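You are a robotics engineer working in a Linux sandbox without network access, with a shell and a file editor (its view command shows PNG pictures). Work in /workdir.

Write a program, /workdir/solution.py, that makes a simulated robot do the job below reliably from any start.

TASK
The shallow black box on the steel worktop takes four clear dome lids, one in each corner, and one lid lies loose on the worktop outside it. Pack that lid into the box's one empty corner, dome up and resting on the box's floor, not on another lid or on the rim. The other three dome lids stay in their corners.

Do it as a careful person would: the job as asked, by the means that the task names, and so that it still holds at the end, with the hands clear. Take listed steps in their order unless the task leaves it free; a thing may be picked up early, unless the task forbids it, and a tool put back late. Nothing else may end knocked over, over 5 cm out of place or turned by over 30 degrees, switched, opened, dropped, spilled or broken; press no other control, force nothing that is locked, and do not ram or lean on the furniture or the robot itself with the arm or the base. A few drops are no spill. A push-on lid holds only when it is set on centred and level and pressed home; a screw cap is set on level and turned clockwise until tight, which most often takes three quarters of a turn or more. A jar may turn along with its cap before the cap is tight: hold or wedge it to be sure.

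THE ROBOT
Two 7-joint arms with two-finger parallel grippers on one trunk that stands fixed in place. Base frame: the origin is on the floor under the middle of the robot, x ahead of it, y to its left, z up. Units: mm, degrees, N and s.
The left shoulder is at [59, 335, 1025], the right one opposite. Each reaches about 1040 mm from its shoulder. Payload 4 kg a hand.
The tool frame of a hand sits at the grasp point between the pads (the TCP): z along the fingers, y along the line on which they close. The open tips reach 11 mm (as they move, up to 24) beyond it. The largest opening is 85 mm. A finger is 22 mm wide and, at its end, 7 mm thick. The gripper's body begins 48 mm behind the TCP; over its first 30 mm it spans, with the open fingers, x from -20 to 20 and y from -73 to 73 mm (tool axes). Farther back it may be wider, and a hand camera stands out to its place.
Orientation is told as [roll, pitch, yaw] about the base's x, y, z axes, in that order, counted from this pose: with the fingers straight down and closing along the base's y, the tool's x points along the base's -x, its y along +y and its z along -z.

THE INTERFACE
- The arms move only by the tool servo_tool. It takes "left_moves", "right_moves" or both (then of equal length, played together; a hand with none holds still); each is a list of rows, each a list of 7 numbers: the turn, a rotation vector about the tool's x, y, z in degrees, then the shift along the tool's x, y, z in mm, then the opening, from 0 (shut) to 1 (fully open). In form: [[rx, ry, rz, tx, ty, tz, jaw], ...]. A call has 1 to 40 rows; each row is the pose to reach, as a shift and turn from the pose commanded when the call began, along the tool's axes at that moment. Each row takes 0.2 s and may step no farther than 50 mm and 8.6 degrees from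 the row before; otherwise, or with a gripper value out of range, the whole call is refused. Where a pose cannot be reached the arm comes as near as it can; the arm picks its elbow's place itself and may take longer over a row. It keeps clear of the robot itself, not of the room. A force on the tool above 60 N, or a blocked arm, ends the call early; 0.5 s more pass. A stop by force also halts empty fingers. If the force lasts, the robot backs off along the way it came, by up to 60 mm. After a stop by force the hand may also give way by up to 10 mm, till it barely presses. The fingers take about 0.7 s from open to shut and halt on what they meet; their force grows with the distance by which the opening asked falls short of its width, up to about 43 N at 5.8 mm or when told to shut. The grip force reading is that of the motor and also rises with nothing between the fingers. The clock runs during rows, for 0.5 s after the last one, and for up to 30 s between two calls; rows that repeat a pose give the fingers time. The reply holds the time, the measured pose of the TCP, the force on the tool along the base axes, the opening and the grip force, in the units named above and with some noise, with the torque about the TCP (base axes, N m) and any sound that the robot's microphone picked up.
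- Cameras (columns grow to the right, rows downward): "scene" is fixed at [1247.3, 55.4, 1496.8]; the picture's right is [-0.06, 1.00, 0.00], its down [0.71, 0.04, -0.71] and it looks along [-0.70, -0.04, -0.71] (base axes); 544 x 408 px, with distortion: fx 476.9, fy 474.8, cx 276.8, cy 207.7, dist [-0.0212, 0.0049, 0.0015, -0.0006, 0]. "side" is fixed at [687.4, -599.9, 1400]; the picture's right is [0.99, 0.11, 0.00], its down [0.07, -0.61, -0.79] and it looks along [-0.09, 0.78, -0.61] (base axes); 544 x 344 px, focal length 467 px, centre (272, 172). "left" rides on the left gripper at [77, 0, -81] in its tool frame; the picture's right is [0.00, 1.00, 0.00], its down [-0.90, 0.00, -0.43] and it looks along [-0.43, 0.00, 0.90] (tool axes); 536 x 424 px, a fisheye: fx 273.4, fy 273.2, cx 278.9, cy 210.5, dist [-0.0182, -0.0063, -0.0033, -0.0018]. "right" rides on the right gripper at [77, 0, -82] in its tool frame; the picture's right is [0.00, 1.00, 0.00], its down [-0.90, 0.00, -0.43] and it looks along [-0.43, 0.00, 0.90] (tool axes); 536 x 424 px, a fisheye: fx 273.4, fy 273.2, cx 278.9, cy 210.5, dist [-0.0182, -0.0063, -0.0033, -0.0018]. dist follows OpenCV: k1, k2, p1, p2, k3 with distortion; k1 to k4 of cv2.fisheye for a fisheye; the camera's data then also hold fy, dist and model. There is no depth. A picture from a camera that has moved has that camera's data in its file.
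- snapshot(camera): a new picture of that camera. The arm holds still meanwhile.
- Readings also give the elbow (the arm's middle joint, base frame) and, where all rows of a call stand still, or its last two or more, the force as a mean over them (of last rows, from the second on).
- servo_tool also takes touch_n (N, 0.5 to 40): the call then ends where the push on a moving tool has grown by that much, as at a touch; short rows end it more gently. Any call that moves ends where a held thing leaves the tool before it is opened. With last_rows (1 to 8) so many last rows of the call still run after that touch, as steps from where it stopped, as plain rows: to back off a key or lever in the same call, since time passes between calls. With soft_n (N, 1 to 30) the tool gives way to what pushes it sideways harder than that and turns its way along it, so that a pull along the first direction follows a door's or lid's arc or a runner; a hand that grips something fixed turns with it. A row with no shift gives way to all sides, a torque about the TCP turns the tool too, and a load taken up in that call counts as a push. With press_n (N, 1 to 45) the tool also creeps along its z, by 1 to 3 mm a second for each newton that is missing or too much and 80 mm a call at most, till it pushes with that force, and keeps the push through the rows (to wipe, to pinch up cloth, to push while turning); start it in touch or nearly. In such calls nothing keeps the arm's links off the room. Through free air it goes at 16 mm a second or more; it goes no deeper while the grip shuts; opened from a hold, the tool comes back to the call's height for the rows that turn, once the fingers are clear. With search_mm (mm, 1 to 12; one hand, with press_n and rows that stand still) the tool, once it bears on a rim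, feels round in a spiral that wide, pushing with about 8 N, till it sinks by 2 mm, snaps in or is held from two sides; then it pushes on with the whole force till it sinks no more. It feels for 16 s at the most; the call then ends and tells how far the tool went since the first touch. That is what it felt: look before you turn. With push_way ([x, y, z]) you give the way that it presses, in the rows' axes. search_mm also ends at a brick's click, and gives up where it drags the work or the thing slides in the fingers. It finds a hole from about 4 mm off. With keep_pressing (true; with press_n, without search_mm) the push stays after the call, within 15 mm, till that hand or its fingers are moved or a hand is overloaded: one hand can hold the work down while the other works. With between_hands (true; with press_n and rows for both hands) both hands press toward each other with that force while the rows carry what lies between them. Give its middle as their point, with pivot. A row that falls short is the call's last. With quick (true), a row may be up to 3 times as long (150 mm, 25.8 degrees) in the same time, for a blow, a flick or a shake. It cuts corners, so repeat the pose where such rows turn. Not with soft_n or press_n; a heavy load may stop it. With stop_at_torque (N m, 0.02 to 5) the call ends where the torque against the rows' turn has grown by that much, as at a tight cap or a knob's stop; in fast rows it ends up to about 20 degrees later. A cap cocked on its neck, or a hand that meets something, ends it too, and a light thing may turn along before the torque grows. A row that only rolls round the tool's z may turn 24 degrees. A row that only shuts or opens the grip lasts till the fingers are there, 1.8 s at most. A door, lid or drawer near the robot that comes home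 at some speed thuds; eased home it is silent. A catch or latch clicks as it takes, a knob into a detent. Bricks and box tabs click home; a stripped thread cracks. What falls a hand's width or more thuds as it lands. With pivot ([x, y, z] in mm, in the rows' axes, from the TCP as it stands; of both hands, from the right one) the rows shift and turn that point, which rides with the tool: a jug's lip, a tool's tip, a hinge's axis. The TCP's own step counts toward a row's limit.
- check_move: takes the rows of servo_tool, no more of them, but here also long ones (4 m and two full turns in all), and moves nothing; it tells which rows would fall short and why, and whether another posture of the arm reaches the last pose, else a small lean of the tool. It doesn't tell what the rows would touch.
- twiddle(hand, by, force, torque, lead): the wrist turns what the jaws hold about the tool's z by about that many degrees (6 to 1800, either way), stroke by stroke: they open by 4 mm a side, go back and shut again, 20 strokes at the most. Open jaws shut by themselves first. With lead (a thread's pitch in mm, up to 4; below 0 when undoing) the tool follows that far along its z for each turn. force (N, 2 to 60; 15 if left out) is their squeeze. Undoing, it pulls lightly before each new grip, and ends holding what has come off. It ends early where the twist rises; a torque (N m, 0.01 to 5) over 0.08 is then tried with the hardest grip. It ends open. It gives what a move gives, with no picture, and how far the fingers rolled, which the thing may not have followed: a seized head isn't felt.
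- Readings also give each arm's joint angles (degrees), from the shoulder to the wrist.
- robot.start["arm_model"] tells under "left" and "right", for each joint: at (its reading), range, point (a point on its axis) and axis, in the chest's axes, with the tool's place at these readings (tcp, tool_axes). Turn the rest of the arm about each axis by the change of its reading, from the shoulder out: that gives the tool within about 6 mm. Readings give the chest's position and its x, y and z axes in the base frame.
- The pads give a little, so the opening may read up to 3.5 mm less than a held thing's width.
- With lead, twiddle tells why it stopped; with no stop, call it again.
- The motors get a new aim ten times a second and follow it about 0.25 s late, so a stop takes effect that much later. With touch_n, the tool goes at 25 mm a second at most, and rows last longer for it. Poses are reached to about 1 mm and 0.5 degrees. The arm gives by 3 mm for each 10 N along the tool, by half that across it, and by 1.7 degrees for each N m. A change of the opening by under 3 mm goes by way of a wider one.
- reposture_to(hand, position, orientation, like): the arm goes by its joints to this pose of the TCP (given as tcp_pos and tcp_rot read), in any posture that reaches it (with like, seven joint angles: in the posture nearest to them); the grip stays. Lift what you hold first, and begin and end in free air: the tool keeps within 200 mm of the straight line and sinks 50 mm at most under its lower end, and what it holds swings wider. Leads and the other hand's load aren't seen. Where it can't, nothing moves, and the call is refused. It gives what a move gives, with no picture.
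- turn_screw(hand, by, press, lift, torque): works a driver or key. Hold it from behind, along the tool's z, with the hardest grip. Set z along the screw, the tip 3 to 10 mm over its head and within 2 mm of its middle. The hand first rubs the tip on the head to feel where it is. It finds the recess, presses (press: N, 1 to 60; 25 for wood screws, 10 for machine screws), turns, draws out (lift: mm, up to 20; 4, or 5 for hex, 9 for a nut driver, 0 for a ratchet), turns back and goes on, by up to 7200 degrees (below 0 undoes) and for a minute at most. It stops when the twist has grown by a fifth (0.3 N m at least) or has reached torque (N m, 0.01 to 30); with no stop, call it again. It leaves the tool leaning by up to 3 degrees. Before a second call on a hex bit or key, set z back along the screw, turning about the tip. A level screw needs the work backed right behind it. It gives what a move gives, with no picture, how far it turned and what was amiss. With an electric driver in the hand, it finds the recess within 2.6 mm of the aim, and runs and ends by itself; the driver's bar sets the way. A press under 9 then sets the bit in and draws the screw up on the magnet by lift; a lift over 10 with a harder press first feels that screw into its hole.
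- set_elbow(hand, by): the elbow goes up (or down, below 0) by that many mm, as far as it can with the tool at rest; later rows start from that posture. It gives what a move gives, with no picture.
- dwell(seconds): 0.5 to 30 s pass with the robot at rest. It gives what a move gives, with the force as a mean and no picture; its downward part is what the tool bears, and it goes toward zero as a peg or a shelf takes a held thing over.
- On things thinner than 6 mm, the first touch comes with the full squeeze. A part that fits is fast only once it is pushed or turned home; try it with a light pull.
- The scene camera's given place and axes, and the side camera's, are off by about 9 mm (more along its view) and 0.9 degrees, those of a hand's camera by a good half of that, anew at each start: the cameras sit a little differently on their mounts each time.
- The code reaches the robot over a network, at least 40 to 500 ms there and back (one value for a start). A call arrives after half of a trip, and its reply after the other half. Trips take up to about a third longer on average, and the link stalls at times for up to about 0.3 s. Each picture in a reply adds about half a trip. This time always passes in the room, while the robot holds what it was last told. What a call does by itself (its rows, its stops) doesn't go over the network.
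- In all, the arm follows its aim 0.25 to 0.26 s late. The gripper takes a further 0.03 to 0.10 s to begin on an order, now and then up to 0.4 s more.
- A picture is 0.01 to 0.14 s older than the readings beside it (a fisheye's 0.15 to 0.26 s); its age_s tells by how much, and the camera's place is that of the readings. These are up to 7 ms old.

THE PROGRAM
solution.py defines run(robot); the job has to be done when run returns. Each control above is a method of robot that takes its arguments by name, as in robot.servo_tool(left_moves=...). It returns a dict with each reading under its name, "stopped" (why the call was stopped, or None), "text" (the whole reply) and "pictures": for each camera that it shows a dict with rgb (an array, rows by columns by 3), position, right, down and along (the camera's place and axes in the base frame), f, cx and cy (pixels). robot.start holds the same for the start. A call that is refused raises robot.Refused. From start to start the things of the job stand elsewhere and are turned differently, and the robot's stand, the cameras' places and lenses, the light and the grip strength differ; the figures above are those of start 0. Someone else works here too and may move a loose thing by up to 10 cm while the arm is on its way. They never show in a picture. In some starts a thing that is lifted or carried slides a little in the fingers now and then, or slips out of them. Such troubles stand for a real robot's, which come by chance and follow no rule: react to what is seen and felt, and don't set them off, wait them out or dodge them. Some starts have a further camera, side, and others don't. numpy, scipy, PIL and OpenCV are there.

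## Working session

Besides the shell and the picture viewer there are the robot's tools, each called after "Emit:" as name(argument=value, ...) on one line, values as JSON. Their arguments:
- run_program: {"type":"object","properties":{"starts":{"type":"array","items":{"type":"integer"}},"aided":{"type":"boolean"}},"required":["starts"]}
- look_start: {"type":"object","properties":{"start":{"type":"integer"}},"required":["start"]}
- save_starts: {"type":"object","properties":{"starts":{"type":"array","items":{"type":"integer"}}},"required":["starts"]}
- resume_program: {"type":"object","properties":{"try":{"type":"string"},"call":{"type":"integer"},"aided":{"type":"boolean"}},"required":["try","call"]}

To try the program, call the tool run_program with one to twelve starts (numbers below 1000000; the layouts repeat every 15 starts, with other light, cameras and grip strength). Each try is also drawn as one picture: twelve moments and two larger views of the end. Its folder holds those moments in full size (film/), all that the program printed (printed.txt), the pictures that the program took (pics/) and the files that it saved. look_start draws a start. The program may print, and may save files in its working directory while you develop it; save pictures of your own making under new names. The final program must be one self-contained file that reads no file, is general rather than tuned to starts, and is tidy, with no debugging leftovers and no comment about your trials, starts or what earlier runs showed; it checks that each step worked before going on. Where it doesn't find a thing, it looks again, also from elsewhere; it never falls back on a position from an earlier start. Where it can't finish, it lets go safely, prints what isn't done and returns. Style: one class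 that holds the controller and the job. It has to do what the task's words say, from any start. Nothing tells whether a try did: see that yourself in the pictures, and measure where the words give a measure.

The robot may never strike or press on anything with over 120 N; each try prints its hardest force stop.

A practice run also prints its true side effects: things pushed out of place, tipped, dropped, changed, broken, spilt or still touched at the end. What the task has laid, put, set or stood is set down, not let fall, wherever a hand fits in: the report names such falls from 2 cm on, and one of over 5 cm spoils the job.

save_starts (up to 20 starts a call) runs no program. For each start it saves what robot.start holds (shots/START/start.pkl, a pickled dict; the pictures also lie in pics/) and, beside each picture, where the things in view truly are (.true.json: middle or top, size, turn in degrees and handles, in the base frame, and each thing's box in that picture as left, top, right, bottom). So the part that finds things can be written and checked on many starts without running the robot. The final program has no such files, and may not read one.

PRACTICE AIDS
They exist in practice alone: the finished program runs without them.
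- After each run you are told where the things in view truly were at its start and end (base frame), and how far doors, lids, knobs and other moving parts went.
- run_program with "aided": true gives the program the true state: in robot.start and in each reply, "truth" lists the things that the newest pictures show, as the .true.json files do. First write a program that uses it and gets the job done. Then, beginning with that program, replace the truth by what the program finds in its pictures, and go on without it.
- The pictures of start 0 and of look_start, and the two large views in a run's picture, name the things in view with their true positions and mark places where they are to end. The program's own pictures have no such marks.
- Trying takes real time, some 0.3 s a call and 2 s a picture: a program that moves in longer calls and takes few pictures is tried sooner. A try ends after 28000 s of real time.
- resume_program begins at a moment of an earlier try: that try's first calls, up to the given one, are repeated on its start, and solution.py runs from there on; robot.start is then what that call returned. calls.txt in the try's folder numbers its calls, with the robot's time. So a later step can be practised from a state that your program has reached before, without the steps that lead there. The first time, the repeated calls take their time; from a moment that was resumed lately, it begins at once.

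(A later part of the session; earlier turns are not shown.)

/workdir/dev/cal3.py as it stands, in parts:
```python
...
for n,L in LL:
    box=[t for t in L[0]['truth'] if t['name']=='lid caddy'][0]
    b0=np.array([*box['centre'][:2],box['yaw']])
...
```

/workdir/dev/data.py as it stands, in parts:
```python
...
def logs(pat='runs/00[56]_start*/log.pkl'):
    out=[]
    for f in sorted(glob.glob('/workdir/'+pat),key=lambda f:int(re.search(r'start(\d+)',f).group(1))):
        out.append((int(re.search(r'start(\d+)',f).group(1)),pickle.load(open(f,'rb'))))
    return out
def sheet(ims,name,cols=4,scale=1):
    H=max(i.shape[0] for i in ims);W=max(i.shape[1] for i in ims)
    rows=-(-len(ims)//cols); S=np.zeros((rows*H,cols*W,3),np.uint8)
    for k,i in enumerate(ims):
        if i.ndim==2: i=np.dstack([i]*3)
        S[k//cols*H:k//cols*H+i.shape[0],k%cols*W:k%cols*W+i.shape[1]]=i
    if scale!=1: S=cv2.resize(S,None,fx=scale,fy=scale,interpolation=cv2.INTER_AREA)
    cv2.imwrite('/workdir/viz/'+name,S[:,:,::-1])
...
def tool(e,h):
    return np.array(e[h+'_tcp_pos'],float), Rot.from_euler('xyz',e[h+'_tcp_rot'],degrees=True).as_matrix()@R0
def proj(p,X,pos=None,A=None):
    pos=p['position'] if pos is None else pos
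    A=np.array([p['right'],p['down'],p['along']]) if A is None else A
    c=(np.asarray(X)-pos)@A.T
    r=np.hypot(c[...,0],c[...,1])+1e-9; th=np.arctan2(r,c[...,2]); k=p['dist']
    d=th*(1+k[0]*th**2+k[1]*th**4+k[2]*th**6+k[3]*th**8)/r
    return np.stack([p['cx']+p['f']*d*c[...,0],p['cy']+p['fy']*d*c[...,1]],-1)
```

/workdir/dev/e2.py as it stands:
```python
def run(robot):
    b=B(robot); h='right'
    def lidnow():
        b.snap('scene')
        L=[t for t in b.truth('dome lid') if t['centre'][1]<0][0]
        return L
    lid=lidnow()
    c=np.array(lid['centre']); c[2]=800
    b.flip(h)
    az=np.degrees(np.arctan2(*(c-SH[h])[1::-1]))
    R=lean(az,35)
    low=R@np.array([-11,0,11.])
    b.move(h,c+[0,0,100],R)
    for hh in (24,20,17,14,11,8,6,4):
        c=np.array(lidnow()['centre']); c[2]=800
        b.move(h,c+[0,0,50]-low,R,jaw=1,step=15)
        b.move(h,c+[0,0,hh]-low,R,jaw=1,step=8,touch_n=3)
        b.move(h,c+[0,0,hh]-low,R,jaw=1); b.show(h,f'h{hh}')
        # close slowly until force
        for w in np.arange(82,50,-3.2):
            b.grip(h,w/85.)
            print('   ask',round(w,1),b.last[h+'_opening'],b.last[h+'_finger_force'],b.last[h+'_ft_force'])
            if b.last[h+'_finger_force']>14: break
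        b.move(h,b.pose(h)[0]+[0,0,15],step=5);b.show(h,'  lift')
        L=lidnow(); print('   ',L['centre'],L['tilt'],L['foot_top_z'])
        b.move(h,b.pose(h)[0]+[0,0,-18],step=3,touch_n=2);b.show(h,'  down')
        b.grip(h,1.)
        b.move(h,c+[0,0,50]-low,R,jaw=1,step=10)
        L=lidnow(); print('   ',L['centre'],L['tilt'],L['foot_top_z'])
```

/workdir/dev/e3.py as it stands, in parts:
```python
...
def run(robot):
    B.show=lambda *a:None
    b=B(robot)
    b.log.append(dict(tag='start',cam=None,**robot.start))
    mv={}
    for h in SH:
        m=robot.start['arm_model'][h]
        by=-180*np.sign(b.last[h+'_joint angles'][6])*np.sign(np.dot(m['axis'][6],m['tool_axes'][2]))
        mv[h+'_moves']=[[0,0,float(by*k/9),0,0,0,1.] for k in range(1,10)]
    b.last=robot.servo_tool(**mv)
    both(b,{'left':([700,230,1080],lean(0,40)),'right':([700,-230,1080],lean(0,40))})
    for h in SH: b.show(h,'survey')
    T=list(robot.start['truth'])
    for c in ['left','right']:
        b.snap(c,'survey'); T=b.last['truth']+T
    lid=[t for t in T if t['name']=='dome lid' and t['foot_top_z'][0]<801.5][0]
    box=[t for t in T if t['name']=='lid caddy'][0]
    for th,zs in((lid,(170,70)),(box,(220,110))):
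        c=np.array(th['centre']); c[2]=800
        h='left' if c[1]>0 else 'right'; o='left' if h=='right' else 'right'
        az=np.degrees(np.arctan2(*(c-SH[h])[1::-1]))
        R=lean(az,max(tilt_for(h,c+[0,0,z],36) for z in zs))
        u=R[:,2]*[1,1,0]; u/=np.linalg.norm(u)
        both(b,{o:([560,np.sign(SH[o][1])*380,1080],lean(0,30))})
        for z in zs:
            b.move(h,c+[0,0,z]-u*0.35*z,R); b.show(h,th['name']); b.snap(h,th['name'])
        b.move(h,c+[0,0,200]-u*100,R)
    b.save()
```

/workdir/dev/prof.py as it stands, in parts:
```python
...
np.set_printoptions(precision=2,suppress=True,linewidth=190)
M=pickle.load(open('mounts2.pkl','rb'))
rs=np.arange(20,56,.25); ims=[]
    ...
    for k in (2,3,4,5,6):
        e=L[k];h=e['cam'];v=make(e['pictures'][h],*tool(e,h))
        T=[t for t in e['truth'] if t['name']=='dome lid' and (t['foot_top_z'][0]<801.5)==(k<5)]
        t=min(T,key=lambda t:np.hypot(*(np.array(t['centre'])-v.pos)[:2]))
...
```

View /workdir/viz/z.png

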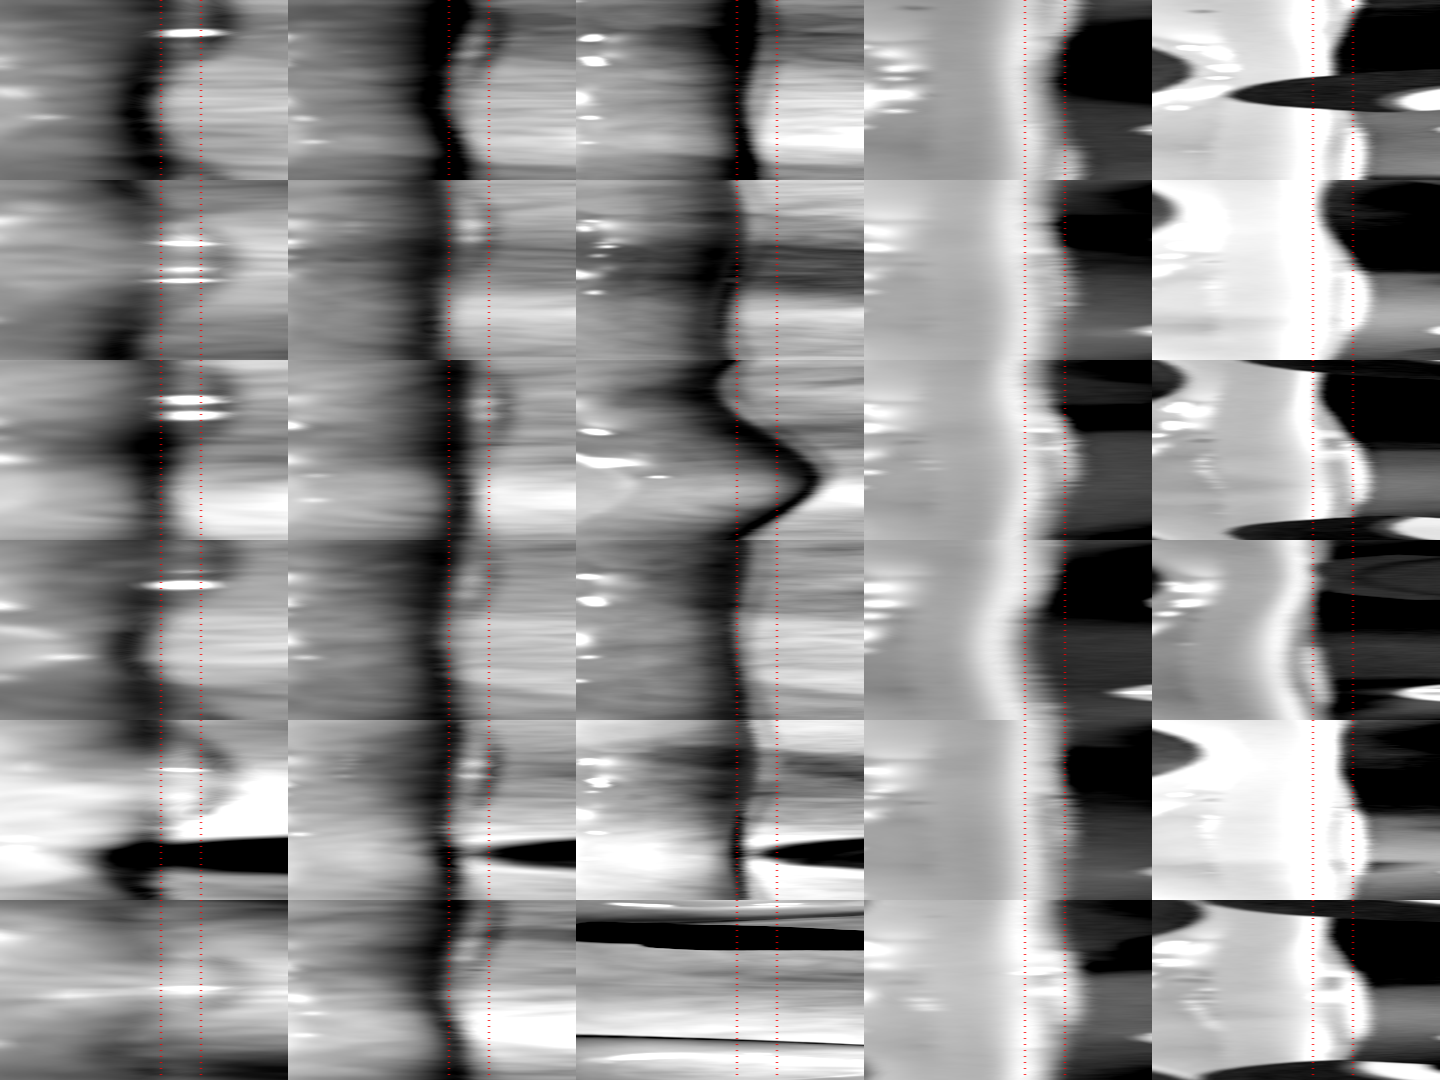

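```bash
cd /workdir/dev; cat > core.py <<'E'
"""Pack the loose dome lid into the empty corner of the black box.

The lid's skirt is wider than the open gripper, so the fingers hold the dome a little above it.
The worktop lies beyond the reach of an upright hand, so the hand leans, with its camera on top.
Units are mm and degrees; places are in the base frame unless said otherwise.
"""
from itertools import product
from types import SimpleNamespace

import cv2
import numpy as np
from scipy.ndimage import map_coordinates
from scipy.optimize import least_squares
from scipy.spatial.transform import Rotation

HANDS = ("left", "right")
SIDE = {"left": 1.0, "right": -1.0}
UP = np.array([0.0, 0.0, 1.0])

WORKTOP_Z = 800.0
WORK_AREA = ((600.0, 1100.0), (-700.0, 700.0))
BOX_HALF = np.array([115.0, 105.0])
BOX_HEIGHT = 36.0
BOX_SHEET = 3.0                              # thickness of the walls and the floor
CORNERS = np.array([[55.0, 50.0], [-55.0, 50.0], [-55.0, -50.0], [55.0, -50.0]])
LID_RADIUS = 44.5
LID_HEIGHT = 44.0
DOME_RADIUS = 41.3                           # the dome is part of a sphere ...
DOME_CENTRE = 3.5                            # ... with its centre this far above the lid's foot

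FULL_OPENING = 85.0
PAD_CORNER = np.array([-11.0, 0.0, 11.0])    # lowest point of the leaning fingers, tool frame
# One half of the hand as blocks in the tool frame: x span, y span (from the pad's face), z span.
HAND_BLOCKS = (((-11, 11), (0, 8), (-27, 11)),
               ((-7, 7), (8, 14), (-30, 3)),
               ((-20, 20), (0, 14), (-48, -29)),
               ((-14, 14), (14, 31), (-48, -33)),
               ((-20, 20), (-42, 31), (-78, -48)),
               ((-38, 38), (-42, -4), (-150, -78)))
ARM_SLACK = 17.0                             # how far short of stretched out the arm stays
HOVER = 75.0                                 # fingertips above the worktop, clear of lids and box
CARRY_LOW = 18.0                             # lid's foot above the bare worktop
CARRY_HIGH = 56.0                            # lid's foot above the worktop, over the box
MAX_ROUNDS = 10


class Setback(Exception):
    """A step did not work; the job goes on from a fresh look."""


class LidPacker:
    """Controller and job: find the box and the lid, carry the lid over, check the result."""

    def __init__(self, robot):
        self.robot = robot
        self.state = robot.start
        self.jaw = dict.fromkeys(HANDS, 1.0)
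        self.arms = {hand: self.measure_arm(hand) for hand in HANDS}
        self.cameras = {hand: self.nominal_camera(hand) for hand in HANDS}
        self.views = []                      # recent pictures of the worktop
        self.box = None                      # x, y, yaw
        self.packed = {}                     # corner number: foot of the lid that stands there
        self.lid = None                      # foot of the loose lid, where it was last known
        self.holder = None                   # the hand that has the lid

    # ------------------------------------------------------------------ geometry

    @staticmethod
    def spin(angle):
        """Rotation about the vertical."""
        return Rotation.from_euler("z", angle, degrees=True).as_matrix()

    @staticmethod
    def leaning(heading, lean):
        """Tool axes with level fingers that point along the heading, lean degrees off straight down."""
        ahead = np.array([np.cos(np.radians(heading)), np.sin(np.radians(heading)), 0.0])
        sin, cos = np.sin(np.radians(lean)), np.cos(np.radians(lean))
        x, z = ahead * cos + UP * sin, ahead * sin - UP * cos
        return np.column_stack([x, np.cross(z, x), z])

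    @staticmethod
    def hand_points(opening):
        """Points all over the hand's blocks, in the tool frame."""
        points = []
        for spans in HAND_BLOCKS:
            ticks = [np.linspace(low, high, 2 + (high - low) // 12) for low, high in spans]
            points += product(*ticks)
        half = np.array(points) + [0, opening / 2, 0]
        return np.vstack([half, half * [1, -1, 1]])

    def from_box(self, local, box=None):
        x, y, yaw = self.box if box is None else box
        return np.asarray(local) @ self.spin(yaw).T + [x, y, WORKTOP_Z]

    def to_box(self, points):
        x, y, yaw = self.box
        return (np.asarray(points) - [x, y, WORKTOP_Z]) @ self.spin(yaw)

    def beyond_box(self, points):
        """Level distance from the box's outline; negative inside it."""
        over = np.abs(self.to_box(points)[..., :2]) - BOX_HALF
        return np.linalg.norm(np.maximum(over, 0), axis=-1) + np.minimum(over.max(-1), 0)

    def corner_place(self, corner, inset=0.0):
        """Foot of a lid in this corner, moved by inset toward the middle along both walls."""
        return self.from_box([*(CORNERS[corner] - inset * np.sign(CORNERS[corner])), BOX_SHEET])

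    def clearance(self, points):
        """Least distance of the points from the box's walls and the packed lids."""
        sideways = np.abs(self.beyond_box(points) + BOX_SHEET / 2) - BOX_SHEET / 2
        room = np.maximum(sideways, points[..., 2] - WORKTOP_Z - BOX_HEIGHT)
        for foot in self.packed.values():
            dome = np.linalg.norm(points - foot - DOME_CENTRE * UP, axis=-1) - DOME_RADIUS - 1
            room = np.minimum(room, dome)
        return room.min(-1)

    # ------------------------------------------------------------------ arms

    def measure_arm(self, hand):
        model = self.state["arm_model"][hand]
        shoulder, elbow, wrist = (np.array(model["point"][joint]) for joint in (1, 3, 5))
        return SimpleNamespace(
            shoulder=self.state["chest position"] + shoulder @ np.array(self.state["chest axes"]),
            reach=np.linalg.norm(elbow - shoulder) + np.linalg.norm(wrist - elbow) - ARM_SLACK,
            hand_length=np.linalg.norm(model["tcp"] - wrist),
            roll_sense=np.sign(np.dot(model["axis"][6], model["tool_axes"][2])))

    def pose(self, hand):
        turn = Rotation.from_euler("xyz", self.state[hand + "_tcp_rot"], degrees=True).as_matrix()
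        return np.array(self.state[hand + "_tcp_pos"], float), turn @ np.diag([-1.0, 1.0, -1.0])

    def opening(self, hand):
        return self.state[hand + "_opening"]

    def bearing(self, hand, point):
        """Heading from the shoulder to a point."""
        dx, dy = (np.asarray(point) - self.arms[hand].shoulder)[:2]
        return np.degrees(np.arctan2(dy, dx))

    def spare_reach(self, hand, tcp, axes):
        arm = self.arms[hand]
        return arm.reach - np.linalg.norm(tcp - axes[:, 2] * arm.hand_length - arm.shoulder)

    def servo(self, rows, **options):
        """Play rows of turn and shift, for one hand or both, at the present jaw setting."""
        moves = {hand + "_moves": [[*map(float, row), float(self.jaw[hand])] for row in rows[hand]]
                 for hand in rows}
        self.state = self.robot.servo_tool(**moves, **options)
        return self.state["stopped"]

    def glide(self, goals, step=35.0, **options):
        """Move hands straight to their (position, axes), easing in and out; tells why it stopped."""
        paths, count = {}, 1
        for hand, (position, axes) in goals.items():
            here, now = self.pose(hand)
            turn = Rotation.from_matrix(now.T @ axes).as_rotvec(degrees=True)
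            shift = now.T @ (position - here)
            paths[hand] = np.r_[turn, shift]
            count = max(count, np.linalg.norm(shift) / step, np.linalg.norm(turn) / 6.0)
        count = min(int(np.ceil(count * 1.3)), 39)
        time = np.minimum(np.arange(1, count + 2) / count, 1.0)
        share = time - 0.3 * np.sin(2 * np.pi * time) / (2 * np.pi)
        return self.servo({hand: np.outer(share, path) for hand, path in paths.items()}, **options)

    def go(self, goals, within=4.0, step=35.0):
        """Move through free air and make sure that the hands got there."""
        for _ in range(3):
            stopped = self.glide(goals, step)
            self.check_hold()
            if stopped:
                raise Setback("a move was stopped: " + stopped)
            miss = max(np.linalg.norm(self.pose(hand)[0] - goal[0]) for hand, goal in goals.items())
            if miss < within:
                return
        if miss > 2 * within:
            raise Setback(f"a hand fell {miss:.0f} mm short")

    def feel_down(self, hand, position, axes, force=3.0, step=5.0):
        """Move slowly to a pose; True if the hand met something on the way."""
        return self.glide({hand: (position, axes)}, step, touch_n=force) is not None

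    def set_opening(self, hand, opening):
        self.jaw[hand] = float(np.clip(opening / FULL_OPENING, 0.0, 1.0))
        self.servo({hand: np.zeros((2, 6))})

    def rise(self, hand, height):
        """Go straight up till the fingertips are at least this far above the worktop."""
        position, axes = self.pose(hand)
        missing = WORKTOP_Z + height - (position + axes @ PAD_CORNER)[2]
        if missing > 3:
            self.glide({hand: (position + missing * UP, axes)}, step=15.0)

    def turn_cameras_up(self):
        """Roll both hands half a turn, the way that their last joints have room for."""
        rows = {}
        for hand in HANDS:
            sense = -np.sign(self.state[hand + "_joint angles"][6]) * self.arms[hand].roll_sense
            rows[hand] = np.outer(np.arange(1, 10) / 9, [0, 0, 180 * sense, 0, 0, 0])
        self.servo(rows)

    def rest_pose(self, hand):
        return np.array([520.0, 400.0 * SIDE[hand], WORKTOP_Z + 280]), self.leaning(0, 30)

    def make_way_for(self, hand):
        other = HANDS[1 - HANDS.index(hand)]
        if np.linalg.norm(self.pose(other)[0] - self.rest_pose(other)[0]) > 20:
            self.rise(other, 150)
            self.go({other: self.rest_pose(other)}, within=15)

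    # ------------------------------------------------------------------ cameras

    @staticmethod
    def make_view(picture):
        grey = cv2.GaussianBlur(picture["rgb"].mean(2).astype(np.float32), (0, 0), 0.7)
        return SimpleNamespace(
            grey=grey, position=np.array(picture["position"]),
            axes=np.array([picture["right"], picture["down"], picture["along"]]),
            focal=np.array([picture["f"], picture["fy"]]),
            centre=np.array([picture["cx"], picture["cy"]]), dist=picture["dist"])

    @staticmethod
    def remounted(view, mount):
        """The view with its camera shifted (mount[:3]) and turned (mount[3:]) in its own axes."""
        turn = Rotation.from_rotvec(mount[3:], degrees=True).as_matrix()
        return SimpleNamespace(**{**vars(view), "position": view.position + mount[:3] @ view.axes,
                                  "axes": turn @ view.axes})

    @staticmethod
    def project(view, points):
        """Pixels of points in a fisheye view."""
        local = (points - view.position) @ view.axes.T
        off_axis = np.hypot(local[..., 0], local[..., 1]) + 1e-9
        angle = np.arctan2(off_axis, local[..., 2])
        bent = angle * np.polyval([*view.dist[3::-1], 1.0], np.minimum(angle, 1.4) ** 2)
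        return local[..., :2] * (bent / off_axis)[..., None] * view.focal + view.centre

    @staticmethod
    def sample(image, pixels):
        return map_coordinates(image, [pixels[..., 1], pixels[..., 0]], order=1, cval=np.nan)

    def shade(self, view, points):
        """Log brightness at points; NaN where the picture does not show them."""
        return self.sample(view.shade, self.project(view, points))

    def image_normals(self, view, points, outward, along):
        """Pixels of points on edges, and the unit normals of these edges in the picture."""
        pixels = self.project(view, points)
        normal = self.project(view, points + 0.5 * outward) - pixels
        tangent = self.project(view, points + 0.5 * along) - pixels
        tangent /= np.linalg.norm(tangent, axis=1, keepdims=True)
        normal -= tangent * np.sum(normal * tangent, 1, keepdims=True)
        return pixels, normal / np.linalg.norm(normal, axis=1, keepdims=True)

    def find_edges(self, image, pixels, normals, reach):
        """Steepest dark-to-bright step within reach along each normal: its pixel and its size."""
        steps = np.arange(-reach - 3, reach + 3.01, 0.25)
        profile = self.sample(image, pixels[:, None] + steps[:, None] * normals[:, None])
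        rise = np.nan_to_num(profile[:, 16:-8] - profile[:, 8:-16], nan=-1.0)
        best, rows = rise.argmax(1), np.arange(len(pixels))
        light = profile[rows[:, None], best[:, None] + np.arange(2, 23)] ** 1.5
        weight = np.nan_to_num(np.diff(light)).clip(0) + 1e-9
        offset = steps[12:-12][best] + weight @ np.linspace(-2.375, 2.375, 20) / weight.sum(1)
        size = np.where(np.isnan(light).any(1), 0.0, rise[rows, best])
        return pixels + offset[:, None] * normals, size

    def nominal_camera(self, hand):
        """The hand's camera as told, in the tool frame, with no mount correction yet."""
        tcp, axes = self.pose(hand)
        view = self.make_view(self.state["pictures"][hand])
        view.position, view.axes = (view.position - tcp) @ axes, view.axes @ axes
        view.mount = np.zeros(6)
        return view

    def calibrate(self, hand, grey):
        """Fit the camera's mount to the outline of the open pads.

        The brightest value of each pixel so far shows the dark pads against the lightest ground.
        """
        camera = self.cameras[hand]
        camera.grey = np.maximum(camera.grey, grey)
        edges = (((6.7, 42.4, 9.6), (-4.0, 42.4, 9.6), (0, -1, 0), 7),
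                 ((-9.75, 42.4, 4.5), (-9.75, 42.4, -22), (0, -1, 0), 8),
                 ((9.75, 44.0, 9.6), (9.75, 48.0, 9.6), (0, 0, 1), 4))
        points, outward, along = [], [], []
        for (first, last, normal, count), side in product(edges, (1, -1)):
            line = np.linspace(first, last, count) * [1, side, 1]
            points += list(line)
            outward += [np.multiply(normal, [1, side, 1])] * count
            along += [line[1] - line[0]] * count
        points, outward, along = np.array(points), np.array(outward), np.array(along)
        pixels, normals = self.image_normals(camera, points, outward, along)

        shifts = np.array(list(product(np.arange(-15, 15.1, 1.25), np.arange(-15, 15.1, 1.25),
                                       np.arange(-22, 22.1, 2.0))))
        pixels = self.project(camera, points - (shifts @ camera.axes)[:, None])
        shade = np.log(camera.grey + 8)
        contrast = self.sample(shade, pixels + 2.5 * normals) - self.sample(shade, pixels - 2.5 * normals)
        mount = np.r_[shifts[np.nan_to_num(contrast).clip(-0.5, 1.0).mean(1).argmax()], 0, 0, 0]
        for reach in (4, 2, 1.5):
            pixels = self.project(self.remounted(camera, mount), points)
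            found, size = self.find_edges(camera.grey, pixels, normals, reach)

            def misfit(trial):
                error = np.sum((self.project(self.remounted(camera, trial), points) - found) * normals, 1)
                return np.r_[error[size > 8] / 0.3, trial[:3] / 5.0, trial[3:] / 0.15]
            mount = least_squares(misfit, mount, loss="soft_l1").x
        camera.mount = mount

    def hidden_pixels(self, hand):
        """Mask of the hand itself and of the dark border of the fisheye."""
        camera = self.remounted(self.cameras[hand], self.cameras[hand].mount)
        mask = np.ones(camera.grey.shape, np.uint8)
        cv2.circle(mask, np.round(camera.centre).astype(int).tolist(), int(camera.focal[0]), 0, -1)
        for spans, side in product(HAND_BLOCKS[:5], (1, -1)):
            block = np.array(list(product(*(np.linspace(*span, 4) for span in spans))))
            pixels = self.project(camera, (block + [0, self.opening(hand) / 2, 0]) * [1, side, 1])
            cv2.fillConvexPoly(mask, cv2.convexHull(np.round(pixels).astype(np.int32)), 1)
        return cv2.dilate(mask, np.ones((5, 5), np.uint8)) > 0

    def look(self, hand):
        """Take a picture with a hand's camera and place it with the fitted mount."""
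        view = self.make_view(self.robot.snapshot(camera=hand)["pictures"][hand])
        if self.jaw[hand] == 1.0 and abs(self.opening(hand) - FULL_OPENING - 0.2) < 0.5:
            self.calibrate(hand, view.grey)
        view = self.remounted(view, self.cameras[hand].mount)
        view.grey = np.where(self.hidden_pixels(hand), np.nan, view.grey)
        view.shade = np.log(view.grey + 8)
        return view

    def look_at(self, hand, spot, height):
        """Hover over a spot on the worktop, leaning as little as the reach allows, and look."""
        heading = self.bearing(hand, spot)
        for back, lean in product((0.35, 0.7, 1.2), range(32, 58, 3)):
            axes = self.leaning(heading, lean)
            position = [spot[0], spot[1], WORKTOP_Z] + height * (UP - back * self.spin(heading)[:, 0])
            if self.spare_reach(hand, position, axes) > 5:
                break
        self.make_way_for(hand)
        self.rise(hand, HOVER)
        self.go({hand: (position, axes)}, within=15)
        return self.look(hand)

    # ------------------------------------------------------------------ seeing the box

    def box_outline(self, view, box):
        """Points of the box's outline in a view (box frame), their outward and edge directions."""
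        eye = (view.position - [box[0], box[1], WORKTOP_Z]) @ self.spin(box[2])
        points, outward, along = [], [], []
        for axis, side in product((0, 1), (1, -1)):
            normal, tangent = np.eye(3)[axis] * side, np.eye(3)[1 - axis]
            height = 0.0 if side * eye[axis] > BOX_HALF[axis] else BOX_HEIGHT
            for share in np.linspace(-0.92, 0.92, 24):
                points.append((normal + share * tangent) * [*BOX_HALF, 0] + height * UP)
                outward.append(normal)
                along.append(tangent)
        return np.array(points), np.array(outward), np.array(along)

    def fit_box(self, view, box, reaches=(14, 8, 4, 2)):
        """Fit the box to its outline; gives the pose and the share of the outline that agrees."""
        start = box = np.array(box, float)
        for reach in reaches:
            points, outward, along = self.box_outline(view, box)
            turn = self.spin(box[2]).T
            pixels, normals = self.image_normals(view, self.from_box(points, box), outward @ turn, along @ turn)
            found, size = self.find_edges(view.grey, pixels, normals, reach)
            strong = size > 0.25 * self.sample(view.grey, found) + 3

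            def error(trial):
                return np.sum((self.project(view, self.from_box(points, trial)) - found) * normals, 1)
            box = least_squares(lambda trial: np.r_[error(trial)[strong] / 0.5, (trial - start) / 20],
                                box, loss="cauchy" if reach < 5 else "soft_l1").x
        shown = np.isfinite(self.sample(view.grey, pixels))
        agree = strong & (np.abs(error(box)) < 1.5)
        return box, agree.sum() / max(shown.sum(), 40)

    def search_box(self, view):
        """Find the box anywhere in a view as a dark rectangle on a lighter ground."""
        cell = 5.0
        xs, ys = (np.arange(low - 150, high + 150, cell) for low, high in WORK_AREA)
        grid = np.stack(np.meshgrid(xs, ys, [WORKTOP_Z + 0.7 * BOX_HEIGHT], indexing="ij"), -1)[:, :, 0]
        shade = self.shade(view, grid)
        light = np.nan_to_num((shade - np.nanpercentile(shade, 70) + 0.9).clip(-0.35, 0.35))
        patch = np.stack(np.meshgrid(*[np.arange(-180, 181, cell)] * 2, [0], indexing="ij"), -1)[:, :, 0]
        guesses = []
        for yaw in range(0, 180, 6):
            outside = (np.abs(patch @ self.spin(yaw))[..., :2] - BOX_HALF).max(-1)
            inner, outer = (outside > -25) & (outside < -3), (outside > 3) & (outside < 25)
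            score = cv2.filter2D(light, -1, outer / outer.sum() - inner / inner.sum())
            row, column = np.unravel_index(score.argmax(), score.shape)
            guesses.append((score.max(), xs[row], ys[column], yaw))
        _, x, y, yaw = max(guesses)
        return max((self.fit_box(view, (x, y, yaw + turn)) for turn in (0, 90)), key=lambda fit: fit[1])

    def see_box(self, view):
        """Update the box's pose from a view; False if the view does not show it well."""
        box, agreement = self.fit_box(view, self.box) if self.box is not None else (None, 0.0)
        if agreement < 0.75:
            box, agreement = max((box, agreement), self.search_box(view), key=lambda fit: fit[1])
        if agreement < 0.6:
            return False
        if self.box is not None:
            box[2] = self.box[2] + (box[2] - self.box[2] + 90) % 180 - 90
            self.packed = {corner: self.from_box(self.to_box(foot), box) for corner, foot in self.packed.items()}
        self.box = box
        return True

    # ------------------------------------------------------------------ seeing lids

    @staticmethod
    def dome_outline(view, centres, count):
        """Unit vectors from the domes' centres to their outlines in a view."""
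        to_eye = view.position - centres
        distance = np.linalg.norm(to_eye, axis=-1, keepdims=True)
        to_eye = to_eye / distance
        first = np.cross(to_eye, [1.0, 0.0, 0.0])
        first /= np.linalg.norm(first, axis=-1, keepdims=True)
        second = np.cross(to_eye, first)
        angle = np.arange(count)[:, None] * 2 * np.pi / count
        near = (DOME_RADIUS / distance)[..., None]
        spokes = first[..., None, :] * np.cos(angle) + second[..., None, :] * np.sin(angle)
        spokes = spokes * np.sqrt(1 - near ** 2) + to_eye[..., None, :] * near
        spokes[..., 2] = np.maximum(spokes[..., 2], 0)
        return spokes / np.linalg.norm(spokes, axis=-1, keepdims=True)

    def dome_score(self, view, feet, count=32):
        """How well a clear dome explains the view at each foot, from 0 to 1.

        Its edge is a band that is darker than the steel, or lighter than the black box.
        """
        centres = feet + DOME_CENTRE * UP
        spokes = self.dome_outline(view, centres, count)
        inside, band, outside = (self.shade(view, centres[:, None] + radius * spokes)
                                 for radius in (30.0, 39.0, 47.5))
        on_black = outside < np.nanpercentile(view.shade, 75) - 0.9
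        dark_band = np.minimum(outside - band, 2 * (inside - band)) / 0.08
        dark_band[np.abs(outside - inside) > 0.45] = 0.0
        light_band = np.minimum((band - outside) / 0.4, (band - inside) / 0.08)
        fit = np.where(on_black, light_band, dark_band).clip(-1, 1)
        return np.nansum(fit, 1) / np.maximum(np.isfinite(fit).sum(1), 0.7 * count)

    def search_dome(self, view, spans, height, cell):
        """Best foot for a dome on a level grid over the x and y spans, and its score."""
        feet = np.array(list(product(*(np.arange(low, high + 0.1, cell) for low, high in spans), [height])))
        scores = np.concatenate([self.dome_score(view, part) for part in np.array_split(feet, len(feet) // 4000 + 1)])
        return feet[scores.argmax()], scores.max()

    def fit_dome(self, view, foot, free_height=False):
        """Refine a lid's foot on the sharp outer edge of its dome."""
        start = foot = np.array(foot, float)
        ground = np.nanpercentile(view.shade, 75) - 0.9
        for reach in (3.0, 2.0, 1.2):
            centre = foot + DOME_CENTRE * UP
            spokes = self.dome_outline(view, centre, 90)
            rim = centre + DOME_RADIUS * spokes
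            pixels, normals = self.image_normals(view, rim, spokes, np.roll(spokes, 1, 0) - np.roll(spokes, -1, 0))
            normals[self.shade(view, centre + 47.5 * spokes) < ground] *= -1
            scale = view.focal[0] / np.linalg.norm(view.position - centre)
            found, size = self.find_edges(view.grey, pixels, normals, max(1.0, np.round(reach * scale)))
            weight = np.where(spokes[:, 2] > 0.05, 1.0, 0.3) * (size > 2.0) / 0.5

            def misfit(trial):
                error = np.sum((self.project(view, rim + trial - foot) - found) * normals, 1)
                return np.r_[error * weight, (trial - start) / [10, 10, 10 if free_height else 0.01]]
            foot = least_squares(misfit, foot, loss="soft_l1").x
        return foot

    def dome_near(self, view, foot, span):
        """The lid within span of a place, at that height; None if none is there."""
        around = [(middle - span, middle + span) for middle in foot[:2]]
        best, score = self.search_dome(view, around, foot[2], 2.0 if span < 30 else 3.0)
        return self.fit_dome(view, best) if score > 0.5 else None

    def see_packed_lids(self, view):
        feet = {corner: self.dome_near(view, self.corner_place(corner), 14) for corner in range(4)}
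        self.packed = {corner: foot for corner, foot in feet.items() if foot is not None}

    # ------------------------------------------------------------------ looking for things

    def surveys(self):
        """Pairs of views of the worktop, each from new places."""
        for x, y, height in ((690, 230, 280), (720, 400, 240), (740, 150, 200), (640, 320, 330)):
            for hand in HANDS:
                self.rise(hand, HOVER)
            self.go({hand: (np.array([x, y * SIDE[hand], WORKTOP_Z + height]), self.leaning(0, 40))
                     for hand in HANDS}, within=15)
            self.views = [self.look(hand) for hand in HANDS]
            yield self.views

    def nearer_hand(self, point):
        return "left" if point[1] > 0 else "right"

    def inspect_box(self):
        """Look at the box from above and note which corners hold a lid."""
        if self.box is not None and self.view_box_from_above():
            return
        for views in self.surveys():
            box, agreement = max(map(self.search_box, views), key=lambda fit: fit[1])
            if agreement > 0.45:
                self.box = box
                if self.view_box_from_above():
                    return
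        raise Setback("the box with its three lids was not found")

    def view_box_from_above(self):
        for height in (220, 270):
            middle = self.from_box([0, 0, 0])
            view = self.look_at(self.nearer_hand(middle), middle, height)
            if self.see_box(view):
                self.see_packed_lids(view)
                if len(self.packed) >= 3:
                    return True
        return False

    def find_loose_lid(self):
        """Find the lid on the worktop and confirm it from straight above."""
        if self.lid is not None and self.confirm_lid(self.lid):
            return
        if self.views and self.try_views(self.views):
            return
        if not any(map(self.try_views, self.surveys())):
            raise Setback("the loose lid was not found")

    def try_views(self, views):
        self.views = []
        guesses = [self.search_dome(view, WORK_AREA, WORKTOP_Z, 4.0, ) for view in views]
        return any(self.confirm_lid(foot) for foot, score in sorted(guesses, key=lambda guess: -guess[1]) if score > 0.25)

    def confirm_lid(self, place):
        view = self.look_at(self.nearer_hand(place), place, 170)
        self.lid = self.dome_near(view, [place[0], place[1], WORKTOP_Z], 140)
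        return self.lid is not None
E
sed -i 's/^    def search_dome(self, view, spans, height, cell):/    def search_dome(self, view, spans, height, cell):/' core.py
cat > offline.py <<'E'
from data import *
import importlib, core, time, sys
from core import *
np.set_printoptions(precision=1,suppress=True,linewidth=190)
class Fake:
    def __init__(s,L): s.start=L[0]
    def snapshot(s,camera): return s.e
def replay(L):
    r=Fake(L); P=LidPacker(r)
    def look(k):
        r.e=L[k]; P.state={**P.state,**L[k]}; return P.look(L[k]['cam'])
    return P,look
E
cat > t1.py <<'E'
from offline import *
ims=[]
for n,L in logs():
    P,look=replay(L); t0=time.time()
    V={k:look(k) for k in range(1,7)}
    box=[t for t in L[0]['truth'] if t['name']=='lid caddy'][0]; b0=np.array([*box['centre'][:2],box['yaw']])
    def be(b): d=b-b0; d[2]=(d[2]+90)%180-90; return d
    out=[]
    for k in (1,2,5,6):
        b,a=P.search_box(V[k]); out.append(f'{be(b)} {a:.2f}')
        if k==5: P.box=b
    print(n,'box',*out,sep=' | ')
    out=[]
    for c in range(4):
        f=P.corner_place(c); best,sc=P.search_dome(V[5],[(m-14,m+14) for m in f[:2]],f[2],2.); out.append(f'{sc:.2f} {P.to_box(P.fit_dome(V[5],best))[:2]-CORNERS[c]}')
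    print('    slots',*out,sep=' | ')
    out=[]
    for k in (1,2,3,4):
        T=[t for t in L[k]['truth'] if t['name']=='dome lid' and t['foot_top_z'][0]<801.5]
        if not T: continue
        c=np.array([*T[0]['centre'][:2],800])
        xs,ys=np.arange(600,1100,4.),np.arange(-700,700,4.)
        F=np.array(list(product(xs,ys,[800.]))); F=F[P.beyond_box(F)>40]
        s=np.concatenate([P.dome_score(V[k],p) for p in np.array_split(F,10)])
        near=np.linalg.norm(F-c,axis=1)<25
        f=F[near][s[near].argmax()]
        out.append(f'{s[near].max():.2f}/{s[~near].max():.2f} {(P.fit_dome(V[k],f)-c)[:2]}'+(f' z{P.fit_dome(V[k],f,True)[2]-800:.1f}' if k==4 else ''))
    print('    lid',*out,sep=' | ')
    if n in(3,9): 
        im=L[4]['pictures'][L[4]['cam']]['rgb'].copy(); im[np.isnan(V[4].grey)]+=np.uint8([60,0,0]); ims.append(im)
sheet(ims,'z.png',2)
E
time python3 t1.py
```

```text
1 | box | [ 1.2  0.8 -0.1] 1.00 | [ 0.3  0.4 -0.3] 0.94 | [ 1.1  0.8 -0.2] 1.00 | [0.7 1.9 0. ] 1.00
    slots | -0.39 [ 12.7 -15.5] | 1.00 [-0.9  0. ] | 1.00 [-0.5 -1.5] | 1.00 [ 0.7 -1.2]
    lid | 0.72/0.25 [2.3 7.4] | 0.64/0.32 [ 1.7 -0. ] | 0.86/0.19 [ 1.8 -0.3] | 1.00/0.21 [2.2 1. ] z-0.4
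2 | box | [ 0.4  1.7 -0. ] 0.97 | [ 3.2 -0.1  0.4] 0.92 | [0.  0.7 0. ] 0.99 | [ 0.9 -0.3 -0. ] 1.00
    slots | -0.23 [ -9.9 -15. ] | 1.00 [-0.5  0.4] | 1.00 [-0.3 -0.8] | 0.93 [ 0.8 -0.4]
    lid | 0.56/0.30 [ 1.3 -3.4] | 0.78/0.25 [5.1 2.3] | 1.00/0.30 [3.3 2. ] | 1.00/0.35 [-7.2 11.6] z2.1
3 | box | [ 1.8 -2.2  0.4] 1.00 | [ 0.1 -1.3  0.5] 0.96 | [ 1.  -1.5  0.4] 0.99 | [ 2.1 -1.4  0.5] 0.88
    slots | 1.00 [1.  0.5] | 1.00 [-1.1  0.3] | -0.17 [0.8 7.4] | 0.99 [ 0.4 -1. ]
    lid | 0.29/0.25 [ 3.6 -5.9] | 0.38/0.47 [0.1 0.7] | 0.64/0.32 [ 0.2 -1. ] | 0.90/0.30 [-1.1 -1.2] z-0.7
4 | box | [ 3.9  1.3 -0.4] 1.00 | [ 1.7 -1.9 -0.4] 0.99 | [ 3.7  0.2 -0.4] 0.99 | [12.8 10.6 89.6] 0.61
    slots | 1.00 [1.3 0.3] | 1.00 [-0.5  0.7] | -0.39 [ 2.5 15.2] | 0.99 [ 1.3 -1.1]
    lid | 0.36/0.31 [ 4.6 -6.6] | 1.00/0.21 [ 3.1 -1.7] | 1.00/0.25 [ 3.3 -1. ] | 0.95/0.36 [ 5.2 -1.8] z-0.5
5 | box | [ 0.1  0.6 -0.4] 1.00 | [ 4.7  5.2 -0.6] 0.92 | [-1.   0.3 -0.4] 1.00 | [-0.8  0.1 -0.4] 1.00
    slots | -0.30 [-4.7 -2.8] | 1.00 [-0.9  0.3] | 0.99 [-0.9 -0.4] | 1.00 [-0.1 -0.5]
    lid | 0.53/0.27 [ 1.3 -5.8] | 0.82/0.21 [3.2 3.3] | 0.89/0.28 [1.8 2. ] | 0.95/0.48 [0.3 2.5] z-2.4
6 | box | [ 3.9  1.  -0.1] 1.00 | [ 345.8 -440.5  -29.1] 0.32 | [ 3.5 -0.8 -0.2] 0.54 | [ 5.4 -3.3 -0.2] 0.75
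    slots | 0.98 [3.4 1.9] | 1.00 [0.4 1.9] | -0.14 [-3.4 16.5] | 0.92 [ 3.2 -0.4]
    lid | 0.67/0.32 [ 4.4 -6. ] | 0.95/0.23 [ 1.3 -1.4] | 0.95/0.23 [ 0.3 -0.6] | 1.00/0.30 [-0.3 -0.6] z-0.8
7 | box | [-1.3 -1.8  0.1] 1.00 | [0.3 2.1 0.1] 1.00 | [-1.2 -1.7 -0. ] 1.00 | [-1.3 -1.4  0. ] 0.97
    slots | 1.00 [0.5 0.3] | 1.00 [-0.8  0.1] | -0.43 [-2.8 15.4] | 0.99 [ 0.3 -0.7]
    lid | 0.21/0.23 [-3.4 -3.8] | 0.86/0.21 [1.5 2.3] | 0.71/0.24 [0.2 1.8] | 0.78/0.28 [-1.5 -0.4] z-2.2
8 | box | [-0.6 -0.5 -0.2] 0.99 | [-3.2 -1.  -0.1] 0.90 | [-0.8 -1.1 -0.2] 1.00 | [-1.2  1.5 -0. ] 1.00
    slots | 1.00 [0.5 0.3] | 1.00 [-0.1  0.7] | -0.25 [26.6 17.5] | 0.97 [ 1.2 -0.3]
    lid | 0.46/0.24 [-0.1  4. ] | 0.97/0.37 [-0.7 -1.1] | 0.98/0.30 [-1.1  1. ] | 0.99/0.36 [-0.5 -1.1] z-1.2
9 | box | [0.8 2.3 0.2] 1.00 | [ 2.9 -2.4  0.6] 1.00 | [1.3 2.2 0.2] 1.00 | [1.2 1.6 0.2] 1.00
    slots | 1.00 [0.3 0.4] | 0.99 [-1.2  0.3] | -0.31 [ 0.9 13.2] | 1.00 [-0.3 -1.1]
    lid | 0.19/0.31 [-0.1 14.4] | 0.52/0.36 [ 5.7 -4.9] | 1.00/0.18 [ 3.5 -3. ] | 0.98/0.18 [ 3.  -2.1] z-1.0
10 | box | [ 1.3 -1.2 -0.3] 0.99 | [-1.  -3.3 -0.1] 0.98 | [-0.5 -0.  -0.2] 1.00 | [-0.9 -0.6 -0.2] 1.00
    slots | 1.00 [0.8 0.5] | 1.00 [-0.6  0.2] | -0.24 [2.3 6.3] | 0.99 [ 0.2 -0.3]
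    lid | 0.17/0.24 [ 7.3 -9.5] | 0.32/0.44 [2.4 1.5] | 0.89/0.24 [0.8 1. ] | 0.84/0.21 [0.1 1. ] z-1.3
11 | box | [ 4.1 -0.9  0.2] 1.00 | [-3.4 -4.   0.4] 1.00 | [ 3.6 -1.6  0.1] 1.00 | [11.3  9.2 89.9] 0.64
    slots | -0.19 [-12.4 -15. ] | 1.00 [-0.5  0.9] | 1.00 [-0.4 -1.3] | 0.92 [ 1.8 -1.3]
    lid | 0.39/0.23 [ 4.3 -3.9] | 0.42/0.33 [-0.6 -1.8] | 0.90/0.22 [ 0.  -1.5] | 0.88/0.23 [-0.8 -3.2] z-2.6
12 | box | [ 2.  -1.9 -0.2] 1.00 | [-0.5  0.9 -0.4] 0.97 | [ 2.2 -1.2  0. ] 0.98 | [ 0.  -1.  -0.2] 0.95
    slots | 1.00 [1.3 0.1] | 1.00 [-0.9  0.4] | -0.36 [8.2 9.7] | 0.99 [ 0.8 -1.7]
    lid | 0.43/0.29 [ 3.2 -3.6] | 0.12/0.21 [-4.2 -1.9] | 1.00/0.28 [ 2.2 -1.9] | -0.19/1.00 [-1.  17.2] z-5.5
13 | box | [ 5.8 -2.5  0.3] 0.98 | [-1.6 -4.   0.3] 0.99 | [ 2.5 -1.4  0.4] 1.00 | [ 4.1 -2.3  0.5] 0.76
    slots | -0.31 [-12.2 -15. ] | 1.00 [-0.3  0.7] | 1.00 [-0.3 -1. ] | 0.95 [ 1.3 -0.9]
    lid | 0.50/0.24 [ 5.6 -9.5] | 0.64/0.23 [ 0.  -1.2] | 1.00/0.21 [ 0.9 -2. ] | 0.11/0.68 [  9.  -11.9] z-1.2
14 | box | [ 2.5 -1.1 -0.3] 1.00 | [ 2.4 -2.4 -0.1] 1.00 | [ 1.7 -1.2 -0.4] 1.00 | [ 0.8 -1.1 -0.2] 0.97
    slots | -0.43 [ -9.3 -15.7] | 1.00 [-1.   0.2] | 0.98 [-0.8 -1.5] | 1.00 [ 0.7 -1.2]
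    lid | 0.56/0.30 [2.1 3.7] | 0.53/0.23 [ 4.5 -2.7] | 1.00/0.19 [ 3.1 -0.1] | 0.99/0.27 [1.7 0.7] z-0.6
15 | box | [ 1.4 -1.1 -0.1] 0.99 | [-0.7  2.2 -0.1] 1.00 | [ 1.4 -1.7 -0.1] 0.99 | [ 1.  -0.9  0. ] 1.00
    slots | 0.97 [1.5 0.4] | 1.00 [-0.1  0.7] | -0.30 [ 1.9 15.4] | 0.88 [ 1.6 -0.9]
    lid | 0.41/0.28 [ 3.4 -6.3] | 0.78/0.25 [0.5 2.1] | 0.99/0.30 [-0.8  0. ] | 0.62/0.38 [16.9  7.3] z-6.6
real	1m41.998s
user	1m39.748s
sys	0m2.074s
```

View /workdir/viz/z.png

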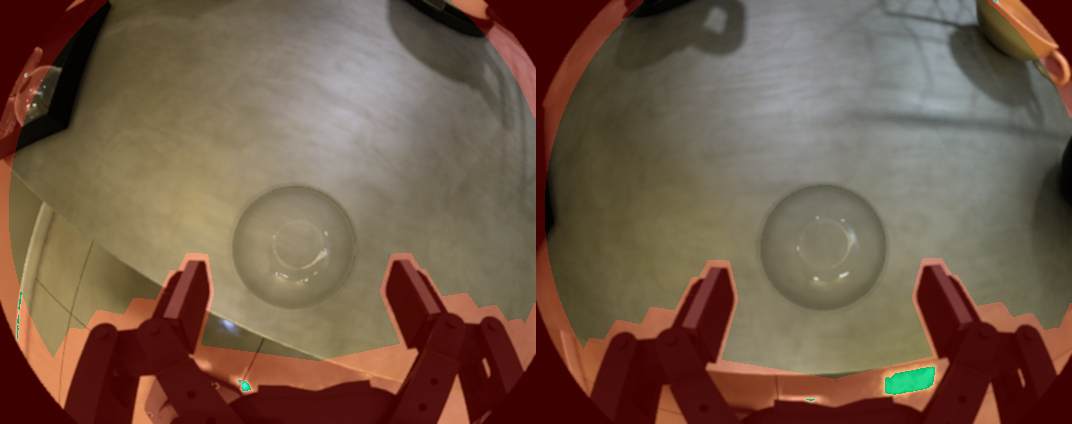

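```bash
cd /workdir/dev; cat > t2.py <<'E'
from offline import *
M=pickle.load(open('mounts2.pkl','rb'))
ims=[]
for n,L in logs():
    P,look=replay(L); h,m,b=M[n]; out=[]
    for k in range(1,7):
        look(k)
        if L[k]['cam']==h:
            c=P.cameras[h]; out.append(f'{c.mount[:3]@c.axes-m[:3]} {L[k][h+"_opening"]}')
    print(n,h,m[3:],*out)
    if n in (4,6,11,1):
        c=P.cameras[h]; g=(255*(c.grey[235:375,100:460]/255)**.6).astype(np.uint8); ims.append(cv2.resize(g,None,fx=2,fy=2))
sheet(ims,'z.png',2)
E
python3 t2.py
```

```text
1 left [ 0.1 -0.2  0.8] [ 0.1 -1.5 -0.1] 85.2 [ 0.1 -1.5 -0.1] 85.2 [ 0.1 -1.5 -0.1] 85.2
2 left [-0.7 -0.2 -0.3] [-1.2  0.9 -1. ] 85.3 [-1.2  0.8 -1. ] 85.3 [-1.2  0.8 -1. ] 85.3
3 left [ 0.2 -0.1  0.1] [ 0.9  1.1 -0.2] 85.3 [ 0.9  1.2 -0.1] 85.3 [ 0.9  1.2 -0.1] 85.3
4 left [-0.3 -0.1  0.2] [ 1.5 -2.1  0.1] 85.4 [ 1.4 -2.3  0.1] 85.4 [ 1.5 -2.3  0.1] 85.4
5 left [ 0.1  0.  -0.3] [-1.3  0.3 -0.7] 85.1 [-1.3  0.3 -0.7] 85.1 [-1.3  0.3 -0.7] 85.1
6 left [-0.3 -0.2 -0.3] [ 1.2  2.1 -1.4] 85.0 [ 1.2  2.  -1.3] 85.0 [ 1.2  2.  -1.3] 85.0
7 left [ 0.4  0.2 -0.6] [ 0.   1.7 -0.1] 85.2 [-0.   1.7 -0.1] 85.2 [-0.   1.7 -0.1] 85.2
8 right [0.5 0.2 0.5] [-0.  -2.3 -0.2] 85.1 [-0.1 -2.5 -0.2] 85.1 [-0.1 -2.4 -0.2] 85.1 [-0.1 -2.4 -0.2] 85.1 [-0.1 -2.4 -0.2] 85.1
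9 left [ 0.1  0.4 -0. ] [ 1.9 -1.9  1.3] 85.3 [ 1.8 -1.9  1.3] 85.3 [ 1.8 -2.   1.3] 85.3
10 left [ 0.2 -0.3 -0.3] [-1.3  0.2 -0.2] 85.2 [-1.3  0.1 -0.2] 85.2 [-1.3  0.1 -0.2] 85.2
11 left [-0.  -0.4 -0.2] [1.1 2.6 0.2] 85.4 [1.1 2.7 0.3] 85.4 [1.1 2.7 0.3] 85.4
12 left [ 0.2 -0.4  0.3] [-0.6 -0.1 -0.2] 85.2 [-0.6 -0.  -0.3] 85.2 [-0.5 -0.1 -0.2] 85.2 [-0.5 -0.1 -0.2] 85.2 [-0.5 -0.1 -0.2] 85.2
13 left [ 0.4 -0.4 -0.8] [ 0.6  2.1 -0.8] 85.1 [ 0.6  2.2 -0.7] 85.1 [ 0.6  2.2 -0.7] 85.1
14 left [ 0.1 -0.5 -0. ] [-0.9 -0.6 -0.8] 85.0 [-0.9 -0.6 -0.8] 85.0 [-0.9 -0.6 -0.8] 85.0
15 left [-0.  -0.4 -0. ] [-0.3  1.4 -0.3] 85.3 [-0.3  1.4 -0.3] 85.3 [-0.3  1.4 -0.3] 85.3
```

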